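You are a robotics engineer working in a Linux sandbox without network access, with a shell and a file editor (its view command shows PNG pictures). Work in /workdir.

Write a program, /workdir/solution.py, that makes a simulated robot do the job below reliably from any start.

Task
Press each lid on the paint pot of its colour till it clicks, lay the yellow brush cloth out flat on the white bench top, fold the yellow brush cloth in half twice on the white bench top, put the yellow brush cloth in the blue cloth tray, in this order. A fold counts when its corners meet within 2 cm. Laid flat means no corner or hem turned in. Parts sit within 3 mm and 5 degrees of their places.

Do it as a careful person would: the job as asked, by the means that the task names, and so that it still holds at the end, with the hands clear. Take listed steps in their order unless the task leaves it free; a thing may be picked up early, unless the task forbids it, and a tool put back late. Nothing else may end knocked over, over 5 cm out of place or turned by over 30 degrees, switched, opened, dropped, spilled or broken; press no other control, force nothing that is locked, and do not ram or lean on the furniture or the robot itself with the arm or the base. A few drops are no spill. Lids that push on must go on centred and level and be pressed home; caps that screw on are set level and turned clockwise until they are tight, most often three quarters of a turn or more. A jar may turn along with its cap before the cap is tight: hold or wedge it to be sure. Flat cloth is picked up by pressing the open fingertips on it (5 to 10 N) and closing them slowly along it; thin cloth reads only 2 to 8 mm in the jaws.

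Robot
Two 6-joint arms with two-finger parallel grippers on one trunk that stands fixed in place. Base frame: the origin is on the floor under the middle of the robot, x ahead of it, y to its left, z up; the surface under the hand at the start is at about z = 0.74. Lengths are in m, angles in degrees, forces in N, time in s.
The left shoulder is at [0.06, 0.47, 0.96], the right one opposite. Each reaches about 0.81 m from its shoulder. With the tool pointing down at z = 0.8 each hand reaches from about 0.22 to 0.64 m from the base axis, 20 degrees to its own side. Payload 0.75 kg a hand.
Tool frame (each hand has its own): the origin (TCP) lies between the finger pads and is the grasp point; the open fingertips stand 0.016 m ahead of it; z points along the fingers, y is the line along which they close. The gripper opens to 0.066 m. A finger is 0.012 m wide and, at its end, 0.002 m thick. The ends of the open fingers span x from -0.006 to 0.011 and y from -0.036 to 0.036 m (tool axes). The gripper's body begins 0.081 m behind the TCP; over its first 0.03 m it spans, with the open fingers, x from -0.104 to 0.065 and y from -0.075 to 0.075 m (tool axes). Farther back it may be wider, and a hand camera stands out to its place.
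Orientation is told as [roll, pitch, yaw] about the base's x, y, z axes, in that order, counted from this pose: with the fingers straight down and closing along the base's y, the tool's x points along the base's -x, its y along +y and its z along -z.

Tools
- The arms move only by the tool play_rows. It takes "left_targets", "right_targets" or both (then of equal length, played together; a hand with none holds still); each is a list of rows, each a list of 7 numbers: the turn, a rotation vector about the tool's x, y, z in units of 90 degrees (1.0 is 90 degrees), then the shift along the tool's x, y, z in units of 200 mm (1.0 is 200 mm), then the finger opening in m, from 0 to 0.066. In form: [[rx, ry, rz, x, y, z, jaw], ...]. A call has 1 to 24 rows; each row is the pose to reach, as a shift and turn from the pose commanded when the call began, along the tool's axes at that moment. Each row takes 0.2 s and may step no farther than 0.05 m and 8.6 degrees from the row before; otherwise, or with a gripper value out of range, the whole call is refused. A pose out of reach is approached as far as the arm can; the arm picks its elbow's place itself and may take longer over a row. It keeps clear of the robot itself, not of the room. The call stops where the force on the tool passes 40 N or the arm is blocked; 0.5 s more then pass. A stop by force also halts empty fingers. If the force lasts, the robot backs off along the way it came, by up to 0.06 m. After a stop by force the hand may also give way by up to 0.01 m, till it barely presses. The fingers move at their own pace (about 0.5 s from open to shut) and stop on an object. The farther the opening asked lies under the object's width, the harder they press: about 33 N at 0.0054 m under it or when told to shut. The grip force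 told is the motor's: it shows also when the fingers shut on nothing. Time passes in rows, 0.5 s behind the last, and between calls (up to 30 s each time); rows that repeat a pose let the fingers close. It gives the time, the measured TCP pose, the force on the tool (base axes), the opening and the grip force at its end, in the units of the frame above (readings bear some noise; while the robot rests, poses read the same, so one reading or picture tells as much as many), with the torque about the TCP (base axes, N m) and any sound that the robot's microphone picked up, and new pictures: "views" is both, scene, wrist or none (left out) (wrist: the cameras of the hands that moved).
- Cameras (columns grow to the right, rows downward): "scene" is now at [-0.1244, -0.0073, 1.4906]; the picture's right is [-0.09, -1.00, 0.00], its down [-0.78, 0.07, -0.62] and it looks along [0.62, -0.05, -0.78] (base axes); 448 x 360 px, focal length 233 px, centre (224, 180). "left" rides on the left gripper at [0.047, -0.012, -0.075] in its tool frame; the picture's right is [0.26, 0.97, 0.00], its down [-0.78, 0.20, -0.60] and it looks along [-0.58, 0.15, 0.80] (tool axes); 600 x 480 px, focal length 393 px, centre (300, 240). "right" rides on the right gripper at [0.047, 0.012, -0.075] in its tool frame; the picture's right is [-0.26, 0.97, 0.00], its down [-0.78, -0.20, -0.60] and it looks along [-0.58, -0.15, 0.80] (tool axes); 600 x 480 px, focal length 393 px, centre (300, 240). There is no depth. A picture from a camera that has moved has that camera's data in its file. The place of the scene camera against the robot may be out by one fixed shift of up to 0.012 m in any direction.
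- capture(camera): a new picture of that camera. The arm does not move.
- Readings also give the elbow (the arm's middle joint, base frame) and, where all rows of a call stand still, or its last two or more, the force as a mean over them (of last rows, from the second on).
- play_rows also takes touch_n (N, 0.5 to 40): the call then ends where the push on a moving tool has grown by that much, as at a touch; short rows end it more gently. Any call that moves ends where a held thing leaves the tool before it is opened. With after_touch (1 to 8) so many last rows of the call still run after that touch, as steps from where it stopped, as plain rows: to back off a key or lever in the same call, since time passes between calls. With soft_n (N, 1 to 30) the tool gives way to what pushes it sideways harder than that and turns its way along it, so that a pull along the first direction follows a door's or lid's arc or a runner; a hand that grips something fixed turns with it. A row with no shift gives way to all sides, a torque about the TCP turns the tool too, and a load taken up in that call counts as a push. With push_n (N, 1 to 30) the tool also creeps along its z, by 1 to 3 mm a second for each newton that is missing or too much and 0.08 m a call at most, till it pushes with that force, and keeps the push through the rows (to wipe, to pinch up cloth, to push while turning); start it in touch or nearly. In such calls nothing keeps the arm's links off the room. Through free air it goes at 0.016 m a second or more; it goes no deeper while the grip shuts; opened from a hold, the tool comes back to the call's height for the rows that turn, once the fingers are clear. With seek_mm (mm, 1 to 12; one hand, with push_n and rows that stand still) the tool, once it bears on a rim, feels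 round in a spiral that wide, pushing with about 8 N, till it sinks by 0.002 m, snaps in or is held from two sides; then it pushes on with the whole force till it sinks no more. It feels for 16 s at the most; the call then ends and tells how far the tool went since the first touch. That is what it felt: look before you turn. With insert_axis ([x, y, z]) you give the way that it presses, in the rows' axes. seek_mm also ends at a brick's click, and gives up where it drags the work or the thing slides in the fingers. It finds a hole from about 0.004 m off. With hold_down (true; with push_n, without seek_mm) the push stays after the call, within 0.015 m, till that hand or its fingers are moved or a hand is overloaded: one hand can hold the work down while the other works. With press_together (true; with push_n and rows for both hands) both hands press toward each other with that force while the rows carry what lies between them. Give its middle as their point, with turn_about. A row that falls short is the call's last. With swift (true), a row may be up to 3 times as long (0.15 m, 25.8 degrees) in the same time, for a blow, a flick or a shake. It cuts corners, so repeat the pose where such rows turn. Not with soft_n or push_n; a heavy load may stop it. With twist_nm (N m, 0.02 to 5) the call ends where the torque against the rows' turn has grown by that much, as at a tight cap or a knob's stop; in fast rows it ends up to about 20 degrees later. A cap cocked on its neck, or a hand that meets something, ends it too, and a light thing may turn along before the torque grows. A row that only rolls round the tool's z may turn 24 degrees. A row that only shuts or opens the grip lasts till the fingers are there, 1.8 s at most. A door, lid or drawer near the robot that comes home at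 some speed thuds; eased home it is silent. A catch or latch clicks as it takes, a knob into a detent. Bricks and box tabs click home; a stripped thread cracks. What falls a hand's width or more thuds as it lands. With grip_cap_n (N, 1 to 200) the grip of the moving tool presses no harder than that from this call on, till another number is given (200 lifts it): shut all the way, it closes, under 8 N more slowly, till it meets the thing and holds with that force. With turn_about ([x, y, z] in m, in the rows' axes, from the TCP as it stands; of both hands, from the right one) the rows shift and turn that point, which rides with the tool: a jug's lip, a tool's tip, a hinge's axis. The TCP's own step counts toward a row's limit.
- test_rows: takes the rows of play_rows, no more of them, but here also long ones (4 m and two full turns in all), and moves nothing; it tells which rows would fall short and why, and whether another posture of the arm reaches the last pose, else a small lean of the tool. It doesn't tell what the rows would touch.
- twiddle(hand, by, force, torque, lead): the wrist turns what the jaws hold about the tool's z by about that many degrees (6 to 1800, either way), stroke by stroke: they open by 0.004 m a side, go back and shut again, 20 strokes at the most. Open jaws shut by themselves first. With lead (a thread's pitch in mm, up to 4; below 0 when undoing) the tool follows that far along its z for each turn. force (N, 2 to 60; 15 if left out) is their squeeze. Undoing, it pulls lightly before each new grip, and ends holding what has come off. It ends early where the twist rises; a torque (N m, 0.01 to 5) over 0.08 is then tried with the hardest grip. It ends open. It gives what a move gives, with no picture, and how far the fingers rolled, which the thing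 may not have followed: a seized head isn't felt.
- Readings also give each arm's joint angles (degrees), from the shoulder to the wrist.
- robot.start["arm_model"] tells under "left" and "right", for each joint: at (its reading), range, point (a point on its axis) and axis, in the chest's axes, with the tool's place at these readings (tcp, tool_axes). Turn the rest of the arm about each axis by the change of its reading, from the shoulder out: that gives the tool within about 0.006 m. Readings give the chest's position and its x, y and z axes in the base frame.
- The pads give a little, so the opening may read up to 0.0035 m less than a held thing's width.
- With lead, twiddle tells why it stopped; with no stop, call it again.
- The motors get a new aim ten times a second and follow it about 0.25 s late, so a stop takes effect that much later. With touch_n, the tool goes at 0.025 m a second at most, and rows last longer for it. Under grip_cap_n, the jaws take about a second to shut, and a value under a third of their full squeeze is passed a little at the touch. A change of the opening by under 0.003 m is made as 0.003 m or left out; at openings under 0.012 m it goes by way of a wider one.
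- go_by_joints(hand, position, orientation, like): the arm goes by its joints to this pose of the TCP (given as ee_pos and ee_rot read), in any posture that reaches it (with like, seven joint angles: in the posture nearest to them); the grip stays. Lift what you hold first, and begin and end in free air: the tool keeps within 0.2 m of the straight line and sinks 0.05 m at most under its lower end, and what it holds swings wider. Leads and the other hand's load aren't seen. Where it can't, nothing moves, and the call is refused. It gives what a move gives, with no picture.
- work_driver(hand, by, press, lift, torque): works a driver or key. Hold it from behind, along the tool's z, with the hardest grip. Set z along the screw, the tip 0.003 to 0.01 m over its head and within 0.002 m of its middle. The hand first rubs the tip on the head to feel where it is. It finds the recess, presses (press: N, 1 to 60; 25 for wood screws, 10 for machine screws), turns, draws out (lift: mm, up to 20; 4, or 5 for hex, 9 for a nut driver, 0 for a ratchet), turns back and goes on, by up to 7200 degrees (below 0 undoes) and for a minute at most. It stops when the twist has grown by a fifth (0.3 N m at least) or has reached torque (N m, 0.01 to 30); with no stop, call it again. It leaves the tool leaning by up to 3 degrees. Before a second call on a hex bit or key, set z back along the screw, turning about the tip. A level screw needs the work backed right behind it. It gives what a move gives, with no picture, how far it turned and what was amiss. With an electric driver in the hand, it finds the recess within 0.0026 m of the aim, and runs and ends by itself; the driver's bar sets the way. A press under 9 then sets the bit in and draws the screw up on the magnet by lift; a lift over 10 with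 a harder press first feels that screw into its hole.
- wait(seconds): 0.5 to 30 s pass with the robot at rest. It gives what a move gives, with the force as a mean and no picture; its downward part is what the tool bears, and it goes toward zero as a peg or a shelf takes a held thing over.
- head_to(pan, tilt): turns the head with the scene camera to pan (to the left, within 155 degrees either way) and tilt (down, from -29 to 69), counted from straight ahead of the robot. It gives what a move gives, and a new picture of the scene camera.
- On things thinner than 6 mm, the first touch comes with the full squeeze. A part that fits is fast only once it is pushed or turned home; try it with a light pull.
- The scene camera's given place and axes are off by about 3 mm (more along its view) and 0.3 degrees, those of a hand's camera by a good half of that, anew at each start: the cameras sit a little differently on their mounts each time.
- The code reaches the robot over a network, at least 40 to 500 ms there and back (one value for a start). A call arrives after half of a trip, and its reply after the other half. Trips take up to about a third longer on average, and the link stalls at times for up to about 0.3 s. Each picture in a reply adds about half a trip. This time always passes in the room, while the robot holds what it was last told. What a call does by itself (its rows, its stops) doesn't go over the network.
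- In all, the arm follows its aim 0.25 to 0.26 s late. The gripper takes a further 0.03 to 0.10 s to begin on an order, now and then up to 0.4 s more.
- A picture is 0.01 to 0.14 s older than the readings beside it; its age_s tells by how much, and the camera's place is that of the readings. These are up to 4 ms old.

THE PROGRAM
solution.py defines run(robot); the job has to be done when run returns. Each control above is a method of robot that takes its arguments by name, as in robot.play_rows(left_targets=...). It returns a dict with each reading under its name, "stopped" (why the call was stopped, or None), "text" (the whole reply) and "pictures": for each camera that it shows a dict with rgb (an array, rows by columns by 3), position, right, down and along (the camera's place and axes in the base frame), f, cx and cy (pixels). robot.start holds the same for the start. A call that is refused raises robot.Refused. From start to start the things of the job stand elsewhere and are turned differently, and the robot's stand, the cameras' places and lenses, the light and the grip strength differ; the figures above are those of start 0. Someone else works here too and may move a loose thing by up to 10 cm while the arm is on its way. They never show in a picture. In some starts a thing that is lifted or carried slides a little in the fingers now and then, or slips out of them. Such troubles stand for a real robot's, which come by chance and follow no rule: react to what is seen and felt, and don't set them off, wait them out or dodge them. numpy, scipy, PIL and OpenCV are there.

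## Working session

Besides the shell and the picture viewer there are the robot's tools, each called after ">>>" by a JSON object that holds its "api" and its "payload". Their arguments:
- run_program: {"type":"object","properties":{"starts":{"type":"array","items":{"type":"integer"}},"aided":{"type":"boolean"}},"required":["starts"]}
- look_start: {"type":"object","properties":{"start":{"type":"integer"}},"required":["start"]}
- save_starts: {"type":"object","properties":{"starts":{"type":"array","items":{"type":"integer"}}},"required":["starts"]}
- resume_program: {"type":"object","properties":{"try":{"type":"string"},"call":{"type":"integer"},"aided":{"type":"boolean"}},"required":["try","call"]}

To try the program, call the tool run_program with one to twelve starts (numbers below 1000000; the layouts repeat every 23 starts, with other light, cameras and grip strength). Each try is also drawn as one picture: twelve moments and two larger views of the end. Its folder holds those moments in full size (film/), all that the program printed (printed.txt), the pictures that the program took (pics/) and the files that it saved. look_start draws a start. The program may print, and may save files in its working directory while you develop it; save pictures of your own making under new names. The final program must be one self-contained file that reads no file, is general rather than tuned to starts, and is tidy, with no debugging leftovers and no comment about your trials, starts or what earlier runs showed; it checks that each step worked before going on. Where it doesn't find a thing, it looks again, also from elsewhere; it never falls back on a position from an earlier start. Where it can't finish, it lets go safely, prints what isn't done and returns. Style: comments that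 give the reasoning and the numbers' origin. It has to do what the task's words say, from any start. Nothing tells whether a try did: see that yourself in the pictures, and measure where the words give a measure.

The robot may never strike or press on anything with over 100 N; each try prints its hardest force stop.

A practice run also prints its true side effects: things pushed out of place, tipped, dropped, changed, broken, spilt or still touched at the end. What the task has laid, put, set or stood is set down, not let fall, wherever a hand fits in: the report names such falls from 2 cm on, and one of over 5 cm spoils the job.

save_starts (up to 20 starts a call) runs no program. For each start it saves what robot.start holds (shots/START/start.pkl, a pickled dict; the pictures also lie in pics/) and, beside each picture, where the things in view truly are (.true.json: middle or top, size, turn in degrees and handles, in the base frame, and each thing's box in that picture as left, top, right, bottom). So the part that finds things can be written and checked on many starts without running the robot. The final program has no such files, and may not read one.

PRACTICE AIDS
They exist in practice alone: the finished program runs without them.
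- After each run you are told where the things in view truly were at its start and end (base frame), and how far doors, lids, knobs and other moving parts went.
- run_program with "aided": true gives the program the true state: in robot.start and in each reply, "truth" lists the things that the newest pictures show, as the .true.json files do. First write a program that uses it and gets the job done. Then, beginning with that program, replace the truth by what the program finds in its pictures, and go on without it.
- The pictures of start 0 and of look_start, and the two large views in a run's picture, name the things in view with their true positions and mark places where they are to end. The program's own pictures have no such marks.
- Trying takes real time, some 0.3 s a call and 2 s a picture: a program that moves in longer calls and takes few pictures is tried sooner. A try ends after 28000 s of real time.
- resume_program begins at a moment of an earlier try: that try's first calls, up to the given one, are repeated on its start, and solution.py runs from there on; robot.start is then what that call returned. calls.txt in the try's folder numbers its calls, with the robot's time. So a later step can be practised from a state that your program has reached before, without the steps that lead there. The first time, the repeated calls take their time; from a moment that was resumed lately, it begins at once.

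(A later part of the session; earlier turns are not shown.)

```bash
cd /workdir; cat src/57_room.py src/60_unfold.py
```

```text
# ---------------------------------------------------------------- room on the bench
# The cloth is spread in a lane between the board and the tray that is hardly wider than itself.
# What stands in that lane is slid aside, and put back at the end.

PITCH, STRIP_END = 0.06, 0.03   # from pot to pot, and from an end pot's middle to the strip's end
BOARD_LEVEL, BOARD_LENGTH = 0.749, 0.26
TRAY_FLOOR, TRAY_RIM, TRAY_SIZE = 0.744, 0.764, np.array([0.23, 0.29])


def uncover_pots(rig):
    """Find lids and pots, after dragging the heaped cloth off the strip if it lies on it.
    Returns them, and the pictures."""
    for drags_left in (3, 2, 1, 0):
        pictures = survey(rig)
        lids, pots = lids_and_pots(pictures)
        with suppress(Setback):
            outline = look_at_cloth(rig, -0.05)
            # A pot that doesn't show may be under the cloth, next to one that does.
            reach = 0.028 + PITCH * (len(pots) < len(COLOURS))
            if drags_left and any(norm((outline.points - pot.top)[:, :2]).min() < reach for pot in pots.values()):
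                drag(rig, {rig.right: stroke(rig.right, None, [(outline.widest(), outline.widest() - 0.07 * LEFT)])})
                park(rig, rig.right)
                continue
        park(rig, rig.right)
        return lids, pots, pictures


def board_edge(rig, pictures):
    """The y of the board's right edge; if no board shows from anywhere, none is in the way."""
    for aside in (-0.06, 0.04, None):
        board = box_in(pictures, is_wood, BOARD_LEVEL, (-0.1, 0.55))
        if aside is None or board is not None and abs(np.ptp(board[:, 1]) - BOARD_LENGTH) < 0.04:
            return np.inf if board is None else board[:, 1].min()
        pictures = pictures + survey(rig, aside)
        park(rig, rig.left)


class Tray:
    """The tray, as the right hand sees it from the front and from the left."""

    def __init__(self, rig):
        arm, self.pictures = rig.right, []
        for hand in rig.arms:
            park(rig, hand)
        corners = box_in([rig.look()], is_blue, TRAY_RIM, (-0.8, 0.0))
        for yaws in ((0, -90), (-45, 45), (60, -20)):
            middle = at_height(arm.aimed[0] + 0.12 * AHEAD if corners is None else corners.mean(0), 1.04)
            # The camera looks past the fingers at what lies 0.2 m ahead of them.
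            self.pictures += look_from(rig, arm, [(middle - 0.19 * heading(yaw), tool_axes(yaw, -10, yaw)) for yaw in yaws])
            corners = box_in(self.pictures, is_blue, TRAY_RIM, (-0.8, 0.0))
            if has_size(corners, TRAY_SIZE, 0.03):
                break
        else:
            raise Setback("the tray isn't seen")
        self.middle, self.left_end = corners.mean(0), corners[:, 1].max()
        short = min(np.diff(corners[:3], axis=0), key=norm)
        self.rightward = unit(short) * -np.sign(short[1])   # along its short sides

    def inside(self, points):
        """How far points lie inside the rim; below 0 outside."""
        offsets = (points - self.middle) @ np.array([self.rightward, np.cross(UP, self.rightward)]).T
        return (TRAY_SIZE / 2 - abs(offsets)).min(-1)

    def push(self, rig, distance):
        """Slide it to the right, or back, by its right wall; two spread fingertips keep it from turning."""
        arm, way = rig.right, np.sign(distance) * self.rightward
        wall = at_height(self.middle + TRAY_SIZE[0] / 2 * self.rightward, TRAY_FLOOR + 0.008)
        rig.travel(arm, wall - 0.03 * way, tool_axes(bearing(-self.rightward)), OVER_ALL, OPEN)
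        end = wall + (abs(distance) - 0.01) * way   # the fingers' and the wall's thickness
        rig.move({arm: [Way(end), Way(end - 0.01 * way), Way(at_height(end - 0.01 * way, OVER_ALL))]}, speed=0.04)


class Room:
    """The lane, and what has been moved to make it."""

    def __init__(self, pots, board):
        self.pots, self.board = pots, board
        self.strip_shift = np.zeros(3)
        self.tray = self.tray_home = None

    @property
    def strip_end(self):
        return min(pot.top[1] for pot in self.pots.values()) - STRIP_END

    @property
    def left(self):
        return min(self.board, self.strip_end)

    @property
    def lane(self):
        """The y of its middle. It leaves 3 cm beside the cloth, whose left edge the right hand has to reach."""
        return min(self.left - SHORT / 2 - 0.03, -0.085)

    def is_clear(self, points, margin=0.015):
        """Whether fingertips along these points stay off the strip and the tray's rim."""
        off_pots = all(norm((points - pot.top)[:, :2]).min() > 0.045 for pot in self.pots.values())
        return off_pots and abs(self.tray.inside(points)).min() > margin

    def slide_strip(self, rig, shift):
        """Lead it by a lid near its middle; lifting by 1 mm spares the board the arm's weight."""
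        arm = rig.left
        colour, pot = sorted(self.pots.items(), key=lambda item: item[1].top[1])[-2]
        park(rig, rig.right)
        for _ in range(3):
            lid = measure_lid(rig, arm, colour, Round(LID, pot.top + LID_SINK * pot.axis, pot.axis))
            if lid and grip_lid(rig, arm, lid, np.eye(3), -90, self.pots.values(), 0.001) is not None:
                break
        else:
            raise Setback("the strip of pots couldn't be moved")
        start = arm.position
        rig.shift(arm, shift, speed=0.05)
        moved = at_height(arm.position - start, 0) * holds_lid(arm)
        let_go(rig, arm)
        park(rig, arm)
        self.strip_shift += moved
        for pot in self.pots.values():
            pot.top = pot.top + moved

    def clear(self, rig):
        if self.board - 0.2 < self.strip_end < self.board - 0.02:
            # Along itself till it ends with the board, and 1 cm in from the board's far edge.
            self.slide_strip(rig, (self.board + 0.005 - self.strip_end) * LEFT - 0.01 * AHEAD)
        for pushes_left in (2, 1, 0):
            try:
                self.tray = Tray(rig)
            except Setback:
                if self.tray is None:
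                    raise
                return   # the cloth lies over it
            self.tray_home = self.tray.middle if self.tray_home is None else self.tray_home
            lack = self.tray.left_end - (self.lane - SHORT / 2 - 0.075)
            if lack < 0.012 or not pushes_left:
                return
            self.tray.push(rig, lack)

    def restore(self, rig):
        """Slide back what has come 3 cm or more off its place."""
        if norm(self.strip_shift) > 0.03:   # 1 cm short, for it may have been about to tip off the board
            self.slide_strip(rig, 0.01 * unit(self.strip_shift) - self.strip_shift)
        for _ in range(2):
            off = 0.0 if self.tray is None else (self.tray.middle - self.tray_home) @ self.tray.rightward
            if off > 0.03:
                self.tray.push(rig, 0.005 - off)
                self.tray = Tray(rig)


# ---------------------------------------------------------------- from a heap to the corners of a short side

TAIL_LEVEL = 0.89                      # a level hand at this height clears the pots
HANG = np.array([0.45, -0.03, 1.37])   # both hands reach under this, and the cloth hangs free
DIAGONAL = 0.41                        # opposite corners hang 0.43 m or more apart, neighbours 0.39 at most
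# Ways to offer the jaws to a hanging corner. They grip only over the last 2.5 cm of the fingers.
OFFERS = ((0, 0.016, 0.025), (40, 0.014, 0.033), (0, 0.006, 0.038), (-30, 0.014, 0.033))


def corner_grips(arm, tip, inward):
    """The poses that close along a corner's diagonal, the outer finger on its very tip."""
    point = tip + (OPEN / 2 + 0.004) * inward
    outward = arm.outward(point)
    yaw = outward + wrap(bearing(inward) + 90 - outward, 180)
    return grips(arm, point, yaw + np.array([0, 15, -15, 30, -30]))


def pick_up(rig, outline, room, tip_number):
    """Pinch the heap at one of its sharpest tips, which mostly are corners of the cloth. Layers that were
    folded together hang together, though; without a `tip_number` the top one alone is pinched, lightly
    and well inside. Returns the arm that holds it."""
    inner = outline.points[np.argsort(-outline.depth)[:2000:200]]
    places = [(point - OPEN / 2 * way, way) for point in inner for way in (outline.ahead, outline.across)]
    force, raised = 4.0, LAYER * min(1 / outline.share - 1, 3)
    if tip_number is not None:
        places, force, raised = outline.tips()[tip_number:2] + places, 7.0, 0.0
    for tip, inward in places:
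        for arm in rig.arms if tip[1] > 0.03 else rig.arms[::-1]:
            pose = next(corner_grips(arm, tip, inward), None)
            if pose and room.is_clear(pose[0] + np.outer(np.linspace(-0.035, 0.035, 5), pose[1][:, 1])):
                park(rig, rig.other(arm))
                pinch(rig, {arm: (pose[0] + raised * UP, pose[1])}, force)
                still_held(arm)
                return arm
    raise Setback("the cloth is out of reach")


def sight_tail(rig, arm):
    """The line from this hand's camera to the lowest cloth that shows, or None; and whether
    the cloth ends there, rather than behind a finger or at the picture's edge."""
    picture = rig.look(arm)
    pixels = np.argwhere(largest(cloth_pixels(picture)[0]))[:, ::-1]
    if len(pixels) < 300:
        return None, False
    rays = unit(picture.rays(pixels))
    lowest = rays[:, 2] < rays[:, 2].min() + 0.004
    u, v = pixels[lowest].mean(0).round().astype(int)
    covered = grow(np.pad(picture.hidden(), 1, constant_values=1), 5)[v + 1, u + 1]
    return (picture.position, unit(rays[lowest].mean(0))), not covered


def tail_view(arm, tail, aside):
    """The pose from which the camera, under the fingers, is level with `tail`."""
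    aside *= -arm.sign
    return tail - 0.19 * heading(arm.outward(tail) + aside), facing(arm, tail, 68, aside)


def meeting_point(lines, top):
    """Where the lines of sight meet; if they don't tell, straight under `top`."""
    across = [np.eye(3) - np.outer(ray, ray) for _, ray in lines] + [0.002 * np.diag([1, 1, 0])]
    through = [origin for origin, _ in lines] + [top]
    return np.linalg.solve(sum(across), sum(a @ p for a, p in zip(across, through)))


def hang(rig, arm, height):
    position = at_height(HANG, height)
    rig.go(arm, position, facing(arm, position), speed=0.2)
    still_held(arm)


def find_tail(rig, holder, aside):
    """Bring the lowest point of the cloth that hangs from `holder` level with the other hand's
    camera, and sight it from two sides."""
    arm = rig.other(holder)
    for _ in range(5):
        line = sight_tail(rig, arm)[0]
        if line is None:   # a short tail hangs above the picture
            hang(rig, holder, max(holder.position[2] - 0.13, 1.02))
            continue
        tail = meeting_point([line], holder.position)
        hang(rig, holder, np.clip(holder.position[2] + TAIL_LEVEL - tail[2], 1.02, HANG[2]))
        lines = []
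        for angle in (0, aside) if aside else (28, 0):
            rig.go(arm, *tail_view(arm, at_height(tail, TAIL_LEVEL), angle))
            line, whole = sight_tail(rig, arm)
            lines += [line] * whole
        if len(lines) == 2:
            return meeting_point(lines, holder.position)
    raise Setback("the hanging cloth isn't seen")


def take_tail(rig, holder, aside, within, overlap):
    """With the other hand, grip the lowest point of the cloth that hangs from `holder`: `within` behind
    the fingertips and `overlap` past them. Returns how far that point is from the holder's fingertips."""
    arm, tail = rig.other(holder), find_tail(rig, holder, aside)
    length = norm(tail - holder.position)
    if tail[2] < TAIL_LEVEL - 0.04:
        raise Setback("the cloth hangs too low")
    # Fingers that come from the side push the cloth away, so it is lowered in between them.
    way = heading(arm.outward(tail) - arm.sign * aside)
    under = tail - 0.022 * UP + within * way
    rig.move({arm: [Way(under - 0.12 * way, facing(arm, tail, 80, -arm.sign * aside), OPEN), Way(under)]})
    rig.shift(holder, -(0.022 + overlap) * UP, speed=0.1)
    rig.go(arm, jaw=0.0)
    return length


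def side_by_side(rig, holder, length, lane):
    """Bring up the hand that has just taken the tail, with slack in the cloth."""
    arm, half = rig.other(holder), np.clip(0.35 * length, 0.045, 0.105)
    places = {hand: np.array([HANG[0], lane + hand.sign * half, 1.03]) for hand in rig.arms}
    rig.move({arm: [Way(places[arm], facing(arm, places[arm], 80))],
              holder: [Way(places[holder] + half * UP, facing(holder, places[holder]))]}, 0.2)
    return places


def hand_over(rig, holder, length, lane):
    """Leave the cloth to the hand that has taken its tail."""
    arm = rig.other(holder)
    places = side_by_side(rig, holder, length, lane)
    if length > 0.27:
        # Cloth that falls on the pots snags there, so it is let go of high up, if it is
        # long enough for the other hand to turn its fingers down first.
        rig.swing(arm, places[arm] + 0.12 * UP, facing(arm, places[arm], 20))
        rig.move({hand: [Way(places[hand] + 0.3 * UP, facing(hand, places[hand]))] for hand in rig.arms}, 0.2)
    still_held(arm)
    rig.go(holder, jaw=OPEN)
    rig.go(holder, [0.36, 0.3 * holder.sign, 1.2], tool_axes(), speed=0.2)
    if length <= 0.27:
        rig.swing(arm, places[arm] + 0.15 * UP, facing(arm, places[arm], 20))
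    hang(rig, arm, HANG[2])
    park(rig, holder)


def hold_diagonal(rig, holder, lane):
    """From a hold anywhere on the cloth to two opposite corners: the lowest point of a hanging
    cloth is a corner, and the lowest under a corner is the opposite one. Returns their distance."""
    rig.rise(holder, 1.0)
    hang(rig, holder, HANG[2])
    # The first hold may be on an edge, from which the cloth hangs almost as long as from a corner.
    for enough in (DIAGONAL + 0.03, DIAGONAL, DIAGONAL, DIAGONAL):
        arm = rig.other(holder)
        view = tail_view(arm, at_height(HANG, TAIL_LEVEL + 0.025), 0)
        rig.swing(arm, *view)   # the wrist has to bend the other way, which it can only by its joints
        rig.wait()
        for aside, within, overlap in OFFERS:
            length = take_tail(rig, holder, aside, within, overlap)
            if holding(arm, 0.0006):
                break
            rig.move({arm: [Way(jaw=OPEN), Way(*tail_view(arm, arm.aimed[0] + 0.04 * UP, aside)), Way(*view)]})
            rig.shift(holder, 0.05 * UP)
        else:
            raise Setback("the hanging corner escapes the fingers")
        if length > enough:
            places = side_by_side(rig, holder, length, lane)
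            rig.swing(arm, places[arm] + 0.12 * UP, facing(arm, places[arm], 20))
            still_held(*rig.arms)
            return length
        hand_over(rig, holder, length, lane)
        holder = arm
    raise Setback("no two opposite corners were found")


def shake(rig, middle, apart, give):
    slack, taut = (middle, abreast(rig, apart - give, 25)), (middle, abreast(rig, apart, 25))
    lead(rig, taut)
    lead(rig, slack, taut, slack, taut, speed=0.7, swift=True)
    still_held(*rig.arms)


def lay_flaps(rig, length, lane):
    """The other two corners hang from the stretched diagonal as flaps. Trail them onto the bench.
    Returns the tip of the left one, which shares a short side with the left hand, and the way into it."""
    taut = abreast(rig, length)
    for _ in range(3):
        shake(rig, [0.4, lane, 1.06], length + 0.005, 0.2)
        lead(rig, ([0.28, lane, 1.01], taut), ([0.52, lane, 0.84], taut))
        still_held(*rig.arms)
        points = spots(largest(cloth_plan([rig.look()])[0]))
        # By the cloth's proportions it lies 0.085 m left of the middle and trails by 0.1 m or more.
        flap = points[(abs(points[:, 1] - lane - 0.085) < 0.055) & (points[:, 0] < 0.5)]
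        if len(flap) > 500:
            return tip_of(flap, -AHEAD)
    raise Setback("the cloth's free corners don't hang down")


def hold_short_side(rig, length, lane):
    """From the diagonal to the two ends of a short side."""
    tip, inward = lay_flaps(rig, length, lane)
    arm = rig.right
    # The corner that is let go of goes away from the flap, so as not to fall on it.
    rig.shift(arm, 0.06 * AHEAD + 0.06 * LEFT - 0.02 * UP)
    lift_off(rig, arm, jaw=OPEN)
    rig.go(rig.left, axes=side_on(rig.left, 35))
    for _ in range(3):
        position, axes = first(corner_grips(arm, tip, inward))
        rig.travel(arm, position - 0.15 * axes[:, 2] + 0.05 * axes[:, 0], axes, OVER_ALL, OPEN)
        points = spots(cloth_plan([rig.look(arm)])[0])
        points = points[norm(points - tip) < 0.08]
        if len(points) < 100:
            raise Setback("a corner isn't where it was")
        tip, inward = tip_of(points, -inward)
        pinch(rig, {arm: first(corner_grips(arm, tip, inward))})
        if holding(arm, 0.0006):
            break
    still_held(*rig.arms)
```

```bash
cd /workdir; cat dev/x22.py; cat dev/xf.py; cat dev/xe.py; cat dev/v16.py; cat dev/v15.py; ls runs | tail -15
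```

```text
trace('')
_lg=let_go_in_tray
def let_go_in_tray(rig,end,way): note('towed',[rig.right]); _lg(rig,end,way)
_sf=smooth_fold
def smooth_fold(rig,end,way): note('opened',[rig.right]); _sf(rig,end,way)
_pu=pick_up
def pick_up(rig,outline,room,n):
    a=_pu(rig,outline,room,n); say('PICK',n,'share %.2f'%outline.share,'w %.1f'%(a.width*1000)); return a
def main(robot):
    global K_INSET,TURN_HANDS,TOW_PIN
    CAP[0]=2500
    rig=Rig(robot); quick_calibrate(rig); room=truth_room(rig); k=[0,1,2,5,6,9,11,12,14,15,16,22].index(layout()); cycle=0; layered=False
    for attempt in range(20):
        n=k+5*cycle
        K_INSET=(.02,.045,.065)[n%3]; TURN_HANDS=(2,2,2,1)[n%4]; TOW_PIN=(.042,.03)[n//3%2]
        try:
            was,layered=layered,False
            room.clear(rig); o=spread(rig,room,attempt,was); layered=True
            cycle+=1; say('VARIANT',layout(),'K',K_INSET,'HANDS',TURN_HANDS,'PIN',TOW_PIN)
            o=fold_first(rig,o,room.lane)
            if F['flat']>.035: raise Setback('bad fold 1')
            o=turn_half_fold(rig,o,room)
            o=fold_second(rig,o,room.lane)
            if F['flat']>.08: raise Setback('bad fold 2')
            o=bring_to_tray(rig,o,room)
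            try: put_in_tray(rig,o,room)
            finally: note('in tray')
        except Setback: pass
        except robot.Refused as e: say('REFUSED',e)
        put_down(rig,room.lane)
TRAYS={0: [0.457, -0.447], 1: [0.461, -0.383], 2: [0.418, -0.507], 3: [0.431, -0.383], 4: [0.448, -0.339], 5: [0.449, -0.436], 6: [0.447, -0.472], 7: [0.453, -0.508], 8: [0.435, -0.346], 9: [0.421, -0.414], 10: [0.432, -0.369], 11: [0.461, -0.425], 12: [0.441, -0.393], 13: [0.452, -0.467], 14: [0.419, -0.444], 15: [0.428, -0.404], 16: [0.439, -0.505], 17: [0.418, -0.404], 18: [0.451, -0.487], 19: [0.448, -0.418], 20: [0.447, -0.302], 21: [0.454, -0.452], 22: [0.421, -0.439]}

def layout(): return min(TRAYS,key=lambda s:norm(np.array(TRAYS[s])-PX.truth['cloth tray']['top'][:2]))
F={}
def mm(v): return (np.asarray(v)*1000).round().astype(int)
def note(t,hands=(),look=True):
    """corner offsets in the cloth's own frame (toward the open end, toward its first left), mm; layers bottom to top"""
    if look: peek(t,hands)
    o=own()[F['I']]; z=mm(o[:,2]-BENCH_Z); R=turn(np.radians(F['rot'])*UP)
    if F['stage']==1:
        F['err']=max(norm(o[1]-o[0]),norm(o[2]-o[3])); F['flat']=max(norm((o[1]-o[0])[:2]),norm((o[2]-o[3])[:2]))
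        say('F1',t,'L',mm((o[1]-o[0])@R)[:2],'R',mm((o[2]-o[3])@R)[:2],'z',z,'max %.0f/%.0f'%(F['flat']*1000,F['err']*1000),'base %.0f'%(norm(o[0]-o[3])*1000),'open',cloth()['lies_open'],'top',cloth()['top_z'])
    else:
        F['err']=norm(o[:,None]-o).max(); F['flat']=norm((o[:,None]-o)[...,:2]).max()
        say('F2',t,*[mm((o[k]-o[0])@R)[:2] for k in(1,2,3)],'z',z,'max %.0f/%.0f'%(F['flat']*1000,F['err']*1000),'at',mm(o[0][:2]),'open',cloth()['lies_open'],'top',cloth()['top_z'])
def begin_folds():
    o=own(); c=o-o.mean(0)
    F['I']=[int(np.argmax(c@[e,s,0])) for e,s in((1,1),(-1,1),(-1,-1),(1,-1))]; F['stage']=1; F['rot']=0   # bottom L, top L, top R, bottom R
_te=take_edge
def take_edge(rig,edges,*a,**k):
    o0=own(); pin=_te(rig,edges,*a,**k); peek('pinched',edges); o=own()[F['I']]
    for arm,(p,w) in edges.items():
        near=norm(o-arm.position)<.1
        say('EDGE',arm.side,'pin %.3f'%pin,'from tip (in,aside,up)',*[mm((c-arm.position)@np.array([w,np.cross(UP,w),UP]).T) for c in o[near]])
    say('   moved',*[mm(v)[:2] for v in (own()-o0)[F['I']]]); return pin
_fc=far_corners
def far_corners(rig,lane):
    PX.tag='ahead'; c=_fc(rig,lane); rig.look(); PX.tag=''; o=own()[F['I']]
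    say('AHEAD',*[mm(v[:2]) for v in c.values()],'true',*[mm(v[:2]) for v in o[[0,3]]]); return c
_ro=roll_out
def roll_out(rig,places,way,layers):
    note('held',places); say('   tips',*[mm(a.position-BENCH_Z*UP) for a in places]); _ro(rig,places,way,layers)
def follow(name,rot=None,stage=None):
    f=globals()[name]
    def g(rig,outline,*a):
        if name=='fold_first': begin_folds()
        if stage: F['stage']=stage
        PX.did=name; o=f(rig,outline,*a)
        if rot is not None: F['rot']=rot+o.yaw
        note(name,look=False); return o
    globals()[name]=g
follow('fold_first',0); follow('turn_half_fold',-90); follow('fold_second',None,2); follow('bring_to_tray',0)
def cloth(): return PX.truth['yellow brush cloth']
def own(): return np.array(cloth()['own_corners'])
def dists():
    o=own(); return (1000*np.array([norm(o[i]-o[j]) for i,j in((0,1),(1,2),(2,3),(3,0),(0,2),(1,3))])).round()
def tstate():
    try: return ['open',cloth()['lies_open'],'d',dists(),'top',cloth()['top_z']]
    except KeyError: return []
def peek(t,hands=()):
    old=PX.__dict__.get('tag',''); PX.tag=t
    for a in hands: RIG[0].look(a)
    RIG[0].look(); PX.tag=old
def trect(t):
    c=np.array(t.get('centre',t.get('top'))); return np.array([c+i*heading(t['yaw'])*t['size'][0]/2+j*heading(t['yaw']+90)*t['size'][1]/2 for i,j in((1,1),(1,-1),(-1,-1),(-1,1))])
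_lac=look_at_cloth
def look_at_cloth(rig,lane):
    old=PX.__dict__.get('tag',''); fr=traceback.extract_stack()[-2]; PX.tag=fr.name+':'+PX.__dict__.get('did',''); o=_lac(rig,lane)
    say('OUT',PX.tag,'share %.2f'%o.share,(o.size*1000).round(),'yaw %.0f'%o.yaw,''.join(str(int(c.clean)) for c in o.corners.values()),'FLAT' if o.is_flat() else '',*tstate()); PX.tag=old; PX.did=''; return o
_pinch=pinch
def pinch(rig,holds,*a,**k):
    who=traceback.extract_stack()[-2].name
    _pinch(rig,holds,*a,**k); say('PINCH',who,[round(a.width*1000,1) for a in holds])
_init_s=Setback.__init__
def _sb(s,*a):
    _init_s(s,*a); st=[f.name for f in traceback.extract_stack()[:-1] if f.name not in('g','run','main','<module>','call')]
    say('SETBACK',*a,'<'.join(st[::-1][:5]))
Setback.__init__=_sb
def did(names):
    for name in names.split():
        def wrapf(f,name=name):
            def g(*a,**k):
                r=f(*a,**k); PX.did=name; return r
            return g
        globals()[name]=wrapf(globals()[name])
did('lay_out draw_back put_down')
_tt=take_tail
def take_tail(rig,holder,*a):
    PX.tag='tail'; r=_tt(rig,holder,*a); PX.tag=''; arm=rig.other(holder)
    try: d=[norm(own()-h.position).min() for h in(holder,)]
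    except KeyError: d=''
    PX.tag='taken'; rig.look(arm); PX.tag=''
    say('TAIL',arm.side,a[0],'%.3f'%r,'w %.1f %.1f'%(holder.width*1000,arm.width*1000)); return r
_lay=lay
def lay(rig,stance,start,end,length,*a):
    say('LAY w',[round(a.width*1000,1) for a in stance]); return _lay(rig,stance,start,end,length,*a)
_tray=Tray.__init__
def _tray2(s,rig):
    old=PX.__dict__.get('tag',''); PX.tag='tray'; _tray(s,rig); PX.tag=old; t=PX.truth.get('cloth tray')
    say('TRAY',s.middle[:2],'left %.3f'%s.left_end,'yaw %.0f'%(bearing(s.rightward)+90),len(s.pictures),*(['true',t['top'][:2],'%.3f'%trect(t)[:,1].max(),wrap(t['yaw']-90,180)] if t else []),*tstate())
Tray.__init__=_tray2
trace('lay_flaps')
def truth_room(rig):
    rig.look(); st=PX.truth['paint pot strip']
    pots={c:Round(POT,np.array(st['centre'])+[0,0,.017]+k*.0595*heading(st['yaw'])) for c,k in zip(COLOURS,(-1.5,-.5,.5,1.5))}
    return Room(pots,trect(PX.truth['paint pot board'])[:,1].min())

_go=Rig.go
def _go2(s,arm,*a,**k):
    if traceback.extract_stack()[-2].name=='take_tail' and k.get('jaw')==0.0: PX.tag='lowered'; s.look(arm)
    _go(s,arm,*a,**k)
Rig.go=_go2
from util import *
import sys
ims=[];lab=[]
for r in sys.argv[2:]:
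    r,ns=r.split(':'); d=load(r); ns=[int(n) for n in ns.split(',')]
    for p in d['pics']:
        if p.n in ns:
            im=p.rgb.copy(); t=p.truth.get('yellow brush cloth')
            if t:
                for c in np.array(t['own_corners']): cv2.circle(im,tuple(p.pixels(c).astype(int).clip(-999,9999).tolist()),2 if p.side=='scene' else 3,(0,0,255),-1)
            ims.append(im); lab.append('%s %d %s %s'%(r[-2:],p.n,p.tag,p.side[0]))
c=int(sys.argv[1]); sheet(ims,'a',c,1900//c,lab)
from util import *
import sys
ims=[];lab=[]
for a in sys.argv[2:]:
  r,ns=a.split(':'); ns=[int(n) for n in ns.split(',')]
  for l in looks(r,'.*'):
    if l[2].n not in ns: continue
    t=l[2].truth.get('yellow brush cloth'); o=np.array(t['own_corners']); m=np.array(t['centre'])
    h=.25 if t['lies_open']>.6 else .19
    G=Grid(m[0]-h,m[0]+h,m[1]-h,m[1]+h,h/200); im=np.ascontiguousarray(np.clip(ortho(l[:2],G),0,255).astype(np.uint8))
    for k,c in enumerate(o):
        u,v=(np.array(G.shape[::-1])-1-G.cells(c)).astype(int); cv2.circle(im,(u,v),2,(255,0,0),-1); cv2.putText(im,'%d'%((c[2]-.74)*1000),(u+4,v+10*(k%2)),0,.45,(255,0,0),1)
    ims.append(im); lab.append(r[4:]+' '+l[0].tag[-10:]+' %d'%l[2].n)
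c=int(sys.argv[1]); sheet(ims,'a',c,min(480,1950//c),lab)
029_start5
029_start6
029_start9
030_start0
030_start1
030_start11
030_start12
030_start14
030_start15
030_start16
030_start2
030_start22
030_start5
030_start6
030_start9
```

```bash
cd /workdir/dev; python3 v16.py 4 030_start0:216,220,224,230,233,234,235,236,239,240,241,242 && echo ok
```

```text
ok
```

View /workdir/dev/a.png

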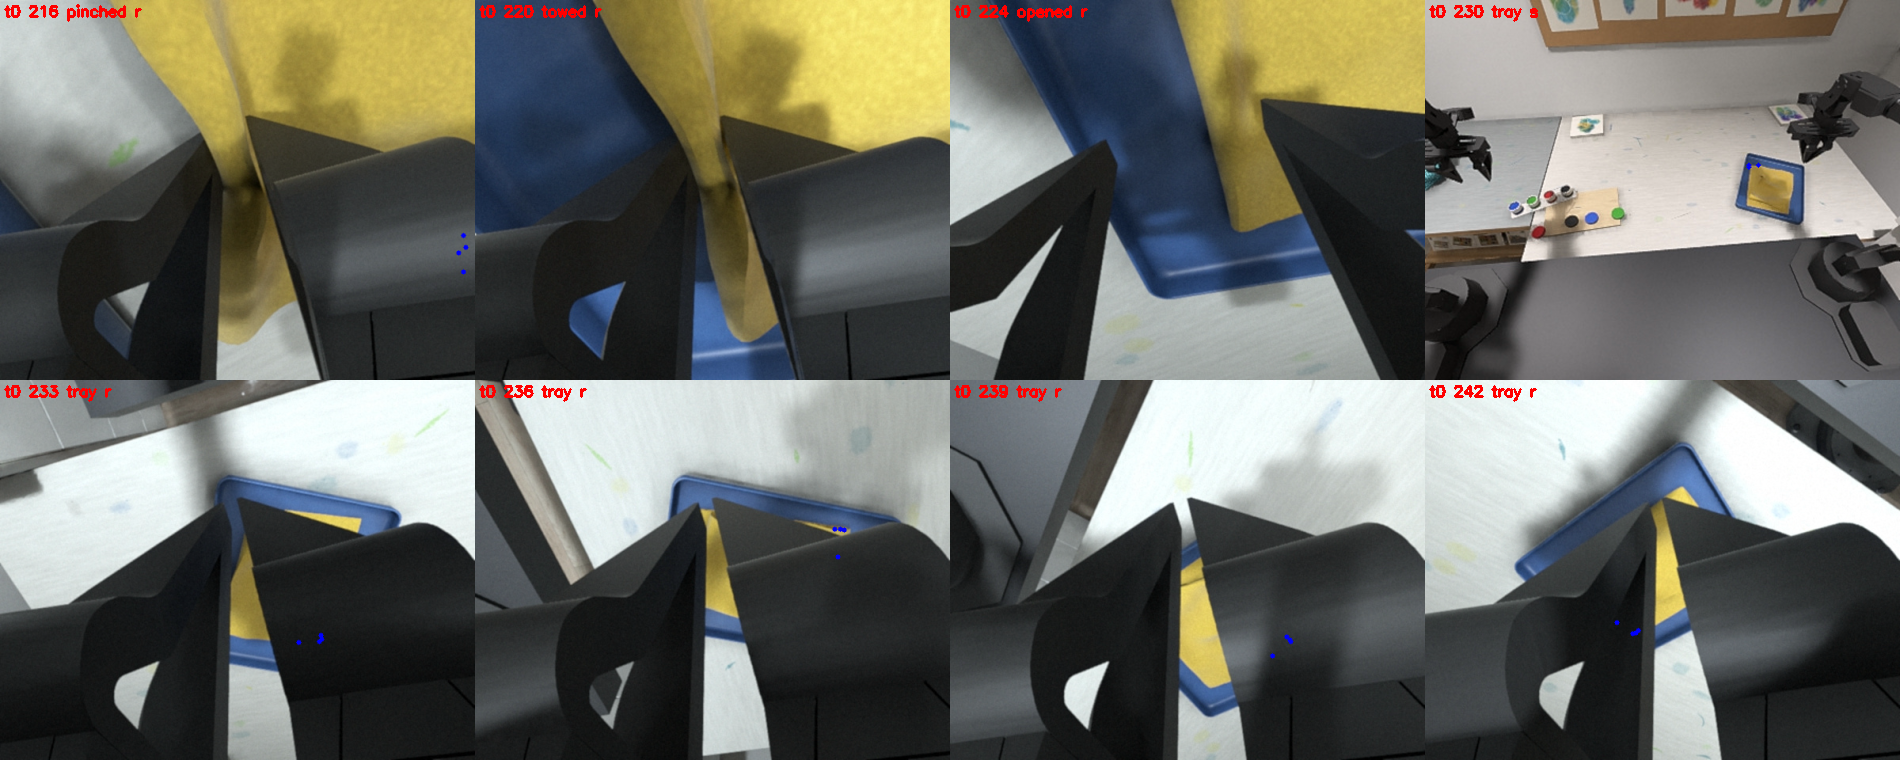

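```bash
cd /workdir; cat src/20_calib.py; RE="OUT|SETBACK|PICK|TAIL|LAY|lay_flaps" N=170 dev/sm 030 1 2 6 9 | cut -c1-150
```

```text
# ---------------------------------------------------------------- self-calibration
# The readings are some degrees off, too much for a lid or a level pinch. But the errors
# are fixed during a start, and the bench's grain and paint marks show well. So each hand
# looks at the bench from several poses, and the errors are those that make all the
# pictures agree on where each patch of it lies.

GRAIN_GRID = Grid(0.25, 0.98, -0.75, 0.6, 0.0015)
PATCH = 16   # half width of a matched patch, in cells
# For the left hand, mirrored for the right: fingertips, the way the camera looks, outward lean.
# They spread every joint's angle and stay 6 cm above all that lies on the bench.
CALIBRATION_POSES = [((0.38, 0.22, 1.00), -10, 0), ((0.54, 0.34, 0.94), -75, 0), ((0.58, 0.17, 0.96), -125, 25),
                     ((0.50, 0.10, 0.91), -15, 25), ((0.36, 0.06, 1.02), 15, 5), ((0.48, 0.00, 0.95), 60, 20),
                     ((0.56, 0.12, 0.93), 85, 25), ((0.46, 0.16, 0.90), 10, 0)]


def grain(picture):
    """The bench's fine texture seen from above, and where it can be trusted."""
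    colours = blur(picture.balanced(), 1.5)
    plain = (colours.min(2) > 0.4) & (colours.min(2) > 0.8 * colours.max(2))
    # Small coloured spots are paint marks and welcome; anything larger stands on the bench.
    plain = ~grow(shrink(~plain, 3), 10)
    seen = picture.from_above(plain, GRAIN_GRID) > 0.99
    height = picture.position[2] - BENCH_Z
    seen &= norm((GRAIN_GRID.everywhere() - picture.position)[..., :2]) < 2.2 * height
    weight = seen.astype(np.float32)
    light = picture.from_above(blur(np.log(picture.rgb.astype(np.float32) + 5).mean(2), 0.7), GRAIN_GRID) * weight
    fine, coarse = (blur(light, sigma) / blur(weight, sigma).clip(1e-3) for sigma in (0.7, 3))
    return np.tanh((fine - coarse) / 0.02) * weight, shrink(seen, PATCH)


def matching_patches(first, second, reach):
    """Cells of patches in one grain plan and of the same patches in another."""
    (a, a_ok), (b, b_ok) = first, second
    edge = PATCH + reach
    rows, columns = np.nonzero((a_ok & b_ok)[edge:-edge:PATCH, edge:-edge:PATCH])
    found = []
    for v, u in zip(rows * PATCH + edge, columns * PATCH + edge):
        score = cv2.matchTemplate(b[v - edge:v + edge + 1, u - edge:u + edge + 1],
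                                  a[v - PATCH:v + PATCH + 1, u - PATCH:u + PATCH + 1], cv2.TM_CCOEFF_NORMED)
        j, i = np.unravel_index(score.argmax(), score.shape)
        if score[j, i] > 0.45 and 0 < i < 2 * reach and 0 < j < 2 * reach:
            du, dv = (0.5 * (s[0] - s[2]) / min(s[0] - 2 * s[1] + s[2], -1e-6)
                      for s in (score[j, i - 1:i + 2], score[j - 1:j + 2, i]))
            found.append((u, v, u + i - reach + du, v + j - reach + dv))
    if len(found) < 8:
        return None
    found = np.array(found)
    # Two views of a plane differ by a homography; what doesn't follow it is a false match.
    agree = cv2.findHomography(found[:, :2], found[:, 2:], cv2.RANSAC, 1.5)[1]
    if agree is None or agree.sum() < 8:
        return None
    found = found[agree.ravel() > 0]
    return found[::max(1, len(found) // 20)]


def fit_errors(arms, pictures):
    """Set the arms' errors from these pictures. Returns how far (m) the fingertips may
    still be off, judged by the fit's own covariance."""
    count = len(ERROR_SPREAD)

    def apply(scaled):
        for arm, values in zip(arms, scaled.reshape(-1, count)):
            arm.error = values * ERROR_SPREAD
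        for picture in pictures:
            picture.correct(picture.arm.error)

    def misses(scaled):
        apply(scaled)
        gaps = [(a.on_level(in_a) - b.on_level(in_b))[:, :2].ravel() for a, b, in_a, in_b in matches]
        return np.concatenate(gaps + [[]]) / 0.001

    scaled = np.concatenate([arm.error / ERROR_SPREAD for arm in arms])
    information = np.eye(len(scaled))
    # Search 45 mm around at first (7 degrees at 0.35 m), less as the errors shrink.
    for reach in (30, 20, 10, 4):
        plans = [grain(picture) for picture in pictures]
        matches = []
        for (a, plan_a), (b, plan_b) in itertools.combinations(zip(pictures, plans), 2):
            found = matching_patches(plan_a, plan_b, reach)
            if found is not None:
                matches.append((a, b, a.pixels(GRAIN_GRID.points(found[:, :2])),
                                b.pixels(GRAIN_GRID.points(found[:, 2:]))))
        for tolerance in (20, 10, 5, 2, 1, 1) if reach > 10 else (3, 1, 1):
            miss = misses(scaled)
            slopes = np.array([misses(scaled + 1e-3 * step) - miss for step in np.eye(len(scaled))]).T / 1e-3
            weight = 1 / (1 + (miss / tolerance) ** 2)
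            information = slopes.T @ (slopes * weight[:, None]) + np.eye(len(scaled))
            scaled = scaled - np.linalg.solve(information, slopes.T @ (weight * miss) + scaled)
        apply(scaled)
    spread = np.sqrt(np.diag(np.linalg.inv(information))).reshape(-1, count) * ERROR_SPREAD
    return 0.2 * spread[:, 3:5].max()   # the wrist's two leaning joints, over the hand's 0.2 m


def learn_camera(arm, pictures):
    """The fingers are what stays dark in all pictures; white is the bench where it isn't burnt out."""
    arm.fingers = grow(np.percentile([picture.balanced().max(2) for picture in pictures], 75, axis=0) < 0.5, 5)
    pixels = np.concatenate([picture.rgb[::4, ::4].reshape(-1, 3) for picture in pictures]).astype(np.float32)
    pixels = pixels[(pixels.min(1) > 110) & (pixels.max(1) < 250)]
    arm.white = 255 * np.median(pixels / pixels.max(1, keepdims=True), axis=0)


def park(rig, arm):
    """Take an empty hand up and back to its own side, out of the way of the other and of the cameras."""
    place = np.array([0.32, 0.42 * arm.sign, 1.02])
    if norm(arm.aimed[0] - place) > 0.001:
        with suppress(Setback):
            rig.rise(arm, 0.9)
        rig.swing(arm, place, tool_axes())


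def look_from(rig, arm, poses):
    """Pictures from those of the poses that the hand can get to."""
    pictures = []
    rig.rise(arm, 0.9)
    for pose in poses:
        try:
            rig.swing(arm, *pose)
        except Setback:
            continue
        rig.wait()
        pictures.append(rig.look(arm))
    return pictures


def calibrate(rig):
    pictures = []
    for arm in rig.arms:
        park(rig, arm)
    # If the bench shows too little (glare), look again from poses a little to the side.
    for aside in (0.0, 0.03, -0.03):
        for arm in rig.arms:
            for (x, y, z), yaw, tilt in CALIBRATION_POSES:
                position = np.array([x - abs(aside), arm.sign * (y + aside), z])
                axes = tool_axes(arm.sign * (yaw + 400 * aside), tilt, arm.outward(position))
                pictures += look_from(rig, arm, [(position, axes)])
            park(rig, arm)
        if fit_errors(rig.arms, pictures) < 0.0015:
            for arm in rig.arms:
                learn_camera(arm, [picture for picture in pictures if picture.arm is arm])
            return
    raise Setback("the hand cameras don't show enough of the bench to tell where the hands are")
== 1
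30 47s spread: share 0.19 [190 159] yaw 12 0100 open 0.21 d [ 98 124 203 49 221 90] top 0.807
38 75s SETBACK the cloth isn't in the fingers still_held<pick_up<pick_up<spread<_run_code
55 97s spread:put_down share 0.21 [194 168] yaw 19 0100 open 0.23 d [105 134 209 56 238 90] top 0.8
62 123s PICK 0 share 0.21 w 5.3
77 154s TAIL left 0 0.355 w 4.8 1.8
97 197s TAIL right 0 0.386 w 1.8 1.6
117 241s TAIL left 0 0.429 w 1.6 1.8
123 258s lay_flaps -> ([ 0.386 -0.008 0.74 ] [ 0.9908 -0.1353 0 ])
143 309s LAY w [1.8, 2.3]
157 336s spread:lay_out share 0.95 [406 340] yaw 0 0011 open 0.95 d [396 273 368 294 476 475] top 0.774
170 370s straighten:draw_back share 0.99 [423 303] yaw -4 1111 FLAT open 1 d [411 287 415 293 511 498] top 0.748
182 393s spread:draw_back share 0.99 [416 309] yaw -1 1111 FLAT open 1 d [411 286 411 294 511 495] top 0.749
216 451s fold_first:fold_first share 0.51 [221 321] yaw -2 1010 open 0.52 d [ 49 263 32 291 288 263] top 0.769
216 451s SETBACK bad fold 1 _run_code<_run_module_as_main
233 474s spread:put_down share 0.51 [221 321] yaw -1 1010 open 0.52 d [ 49 263 32 291 288 263] top 0.769
240 500s PICK None share 0.51 w 9.4
255 531s TAIL left 0 0.333 w 9.2 2.3
275 574s TAIL right 0 0.421 w 2.3 1.8
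281 591s lay_flaps -> ([ 0.422 -0.007 0.74 ] [ 0.9832 -0.1828 0 ])
299 634s LAY w [2.3, 2.8]
313 662s spread:lay_out share 0.91 [410 324] yaw 1 0011 open 0.92 d [355 289 399 271 477 461] top 0.768
329 701s straighten:draw_back share 1.00 [426 314] yaw 6 1101 open 1 d [404 289 413 283 509 488] top 0.752
344 745s LAY w [2.3, 2.8]
358 772s spread:lay_out share 0.89 [386 302] yaw -1 0011 open 0.91 d [386 290 384 235 479 451] top 0.773
375 812s straighten:draw_back share 1.00 [431 309] yaw 1 1101 open 1 d [407 287 414 292 510 494] top 0.752
375 812s SETBACK the cloth doesn't lie flat spread<_run_code<_run_module_as_main
392 835s spread:put_down share 1.01 [431 309] yaw 1 1101 open 1 d [407 287 414 292 510 494] top 0.752
397 859s PICK 1 share 1.01 w 2.3
412 890s TAIL left 0 0.413 w 2.3 1.8
432 934s TAIL right 0 0.437 w 1.8 1.8
== 2
17 19s spread: share 0.21 [197 172] yaw 3 0010 open 0.23 d [101 122 190 86 222 102] top 0.809
24 40s PICK 0 share 0.21 w 2.4
40 70s TAIL left 0 0.428 w 2.4 1.6
47 89s SETBACK the cloth isn't in the fingers still_held<hang<hand_over<hold_diagonal<spread
64 111s spread:put_down share 0.16 [215 133] yaw 10 0000 open 0.18 d [101 56 82 81 149 61] top 0.819
72 131s PICK 0 share 0.16 w 4.4
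87 160s TAIL right 0 0.430 w 4.0 2.0
107 204s TAIL left 0 0.437 w 2.0 2.4
113 220s lay_flaps -> ([0.436 0.013 0.74 ] [ 0.9968 -0.0794 0 ])
129 256s LAY w [2.4, 2.8]
143 283s spread:lay_out share 0.38 [441 206] yaw -42 0000 open 0.4 d [360 228 256 237 434 125] top 0.776
143 283s SETBACK the cloth doesn't lie flat spread<_run_code<_run_module_as_main
160 304s spread:put_down share 0.38 [440 205] yaw -42 0000 open 0.4 d [360 228 256 237 434 125] top 0.776
167 324s PICK None share 0.38 w 2.8
182 354s TAIL left 0 0.243 w 2.8 1.6
201 391s TAIL right 0 0.426 w 1.6 1.6
207 408s lay_flaps -> ([ 0.4496 -0.0516 0.74 ] [0.8736 0.4866 0 ])
225 449s LAY w [1.6, 2]
239 475s spread:lay_out share 0.73 [286 386] yaw -2 1000 open 0.76 d [267 184 346 241 448 236] top 0.777
250 499s straighten:draw_back share 0.75 [292 390] yaw 4 1000 open 0.75 d [259 204 302 250 440 246] top 0.766
265 536s LAY w [3.2, 3.2]
279 562s spread:lay_out share 0.59 [230 366] yaw -3 1010 open 0.6 d [280 114 316 224 374 282] top 0.778
291 588s straighten:draw_back share 0.72 [314 342] yaw 0 1010 open 0.72 d [265 197 287 283 428 277] top 0.781
291 588s SETBACK the cloth doesn't lie flat spread<_run_code<_run_module_as_main
308 609s spread:put_down share 0.72 [318 342] yaw 0 1010 open 0.72 d [265 197 287 283 428 277] top 0.781
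314 627s PICK 1 share 0.72 w 2.4
329 654s TAIL left 0 0.444 w 2.4 2.0
335 670s lay_flaps -> ([ 0.39 -0.049 0.74 ] [0.9017 0.4323 0 ])
355 720s LAY w [2, 2.4]
369 746s spread:lay_out share 0.93 [404 315] yaw -6 0011 open 0.94 d [387 289 380 265 484 461] top 0.769
383 781s straighten:draw_back share 1.00 [419 315] yaw 2 1111 FLAT open 0.99 d [410 289 408 290 504 499] top 0.754
418 837s fold_first:fold_first share 0.50 [211 322] yaw 1 0111 open 0.51 d [ 19 294 22 285 282 296] top 0.763
430 864s turn_half_fold:turn_half_fold share 0.46 [303 203] yaw 8 1111 open 0.48 d [ 20 294 23 288 284 298] top 0.766
430 864s SETBACK the hands would touch each other keep_apart<move<hover<pinch<pinch
447 886s spread:put_down share 0.46 [303 203] yaw 8 1111 open 0.48 d [ 20 294 23 288 284 298] top 0.766
452 902s PICK None share 0.46 w 3.2
== 6
69 98s spread: share 0.20 [218 147] yaw 1 0000 open 0.22 d [123 94 171 58 203 114] top 0.806
75 117s PICK 0 share 0.20 w 1.8
90 147s TAIL left 0 0.364 w 1.8 1.8
110 189s TAIL right 0 0.426 w 1.8 1.6
116 207s lay_flaps -> ([ 0.416 -0.012 0.74 ] [ 0.9999 -0.0171 0 ])
134 248s LAY w [1.8, 2.8]
148 274s spread:lay_out share 0.88 [396 303] yaw -1 1011 open 0.89 d [321 270 395 297 474 435] top 0.765
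165 314s straighten:draw_back share 0.99 [420 303] yaw 1 1111 FLAT open 1 d [409 288 412 297 501 507] top 0.748
197 368s fold_first:fold_first share 0.45 [193 304] yaw 2 1101 open 0.46 d [ 44 227 60 296 265 260] top 0.781
197 368s SETBACK bad fold 1 _run_code<_run_module_as_main
214 390s spread:put_down share 0.45 [193 303] yaw 3 1101 open 0.46 d [ 44 227 60 296 265 260] top 0.781
222 413s PICK None share 0.45 w 10.0
237 442s TAIL left 0 0.313 w 10.0 1.8
257 485s TAIL right 0 0.443 w 1.8 1.6
263 502s lay_flaps -> ([ 0.354 -0.003 0.74 ] [ 0.9969 -0.0783 0 ])
281 544s LAY w [1.8, 2.2]
295 571s spread:lay_out share 0.93 [398 317] yaw -0 1011 open 0.95 d [402 294 377 273 492 471] top 0.766
311 609s straighten:draw_back share 0.99 [419 307] yaw 2 1111 FLAT open 1 d [414 293 415 288 504 509] top 0.747
342 660s fold_first:fold_first share 0.46 [202 314] yaw 5 1111 open 0.48 d [ 22 291 69 286 290 285] top 0.763
342 660s SETBACK bad fold 1 _run_code<_run_module_as_main
359 682s spread:put_down share 0.46 [202 314] yaw 5 1111 open 0.48 d [ 22 291 69 286 290 285] top 0.763
366 704s PICK None share 0.46 w 9.6
381 734s TAIL left 0 0.302 w 9.6 1.6
401 775s TAIL right 0 0.465 w 1.6 1.6
407 793s lay_flaps -> ([ 0.416 -0.012 0.74 ] [ 0.9999 -0.0116 0 ])
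424 831s LAY w [1.6, 2]
438 858s spread:lay_out share 0.66 [403 281] yaw -7 0101 open 0.69 d [338 272 409 104 361 435] top 0.768
438 858s SETBACK the hands would touch each other keep_apart<move<hover<drag<hang_over_edge
455 881s spread:put_down share 0.67 [404 281] yaw -7 0101 open 0.69 d [338 272 409 104 361 435] top 0.768
463 903s PICK 1 share 0.67 w 3.2
478 938s TAIL right 0 0.436 w 3.2 7.0
498 982s TAIL left 0 0.432 w 7.0 1.0
== 9
29 41s spread: share 0.17 [197 140] yaw 15 0000 open 0.2 d [103 124 204 54 224 101] top 0.816
35 64s PICK 0 share 0.17 w 2.6
50 91s TAIL left 0 0.406 w 2.7 1.8
70 130s TAIL right 0 0.401 w 1.8 1.5
90 171s TAIL left 0 0.440 w 1.5 0.0
103 192s TAIL left 40 0.442 w 1.5 0.6
116 214s TAIL left 0 0.443 w 1.5 7.9
122 230s lay_flaps -> ([0.41 0.015 0.74 ] [ 0.9793 -0.2026 0 ])
141 269s LAY w [7.7, 1.6]
155 294s spread:lay_out share 0.81 [399 286] yaw 1 0111 open 0.85 d [379 288 392 198 430 474] top 0.76
171 329s straighten:draw_back share 0.89 [426 284] yaw 3 1101 open 0.88 d [406 251 406 212 449 484] top 0.757
171 329s SETBACK the hands would touch each other keep_apart<move<hover<pinch<pinch
188 349s spread:put_down share 0.89 [426 283] yaw 3 1101 open 0.88 d [406 251 406 212 449 484] top 0.757
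195 367s PICK 0 share 0.89 w 2.9
216 403s TAIL right 0 0.391 w 2.7 1.8
236 443s TAIL left 0 0.405 w 1.8 1.4
256 482s TAIL right 0 0.407 w 1.4 1.9
276 522s TAIL left 0 0.443 w 1.9 1.5
282 538s lay_flaps -> ([ 0.392 -0.01 0.74 ] [0.9976 0.0695 0 ])
301 576s LAY w [1.4, 2.2]
315 602s spread:lay_out share 0.70 [400 306] yaw 1 0001 open 0.74 d [374 121 381 261 482 328] top 0.766
331 638s straighten:draw_back share 0.78 [426 262] yaw 3 1101 open 0.79 d [388 127 407 224 476 378] top 0.763
331 638s SETBACK the cloth doesn't lie flat spread<_run_code<_run_module_as_main
348 657s spread:put_down share 0.78 [426 263] yaw 3 1101 open 0.79 d [388 127 407 224 476 378] top 0.763
353 678s PICK None share 0.78 w 1.8
368 710s TAIL left 0 0.302 w 1.6 0.7
388 753s TAIL right 0 0.337 w 0.8 5.5
414 803s TAIL left 0 0.342 w 5.5 1.6
```

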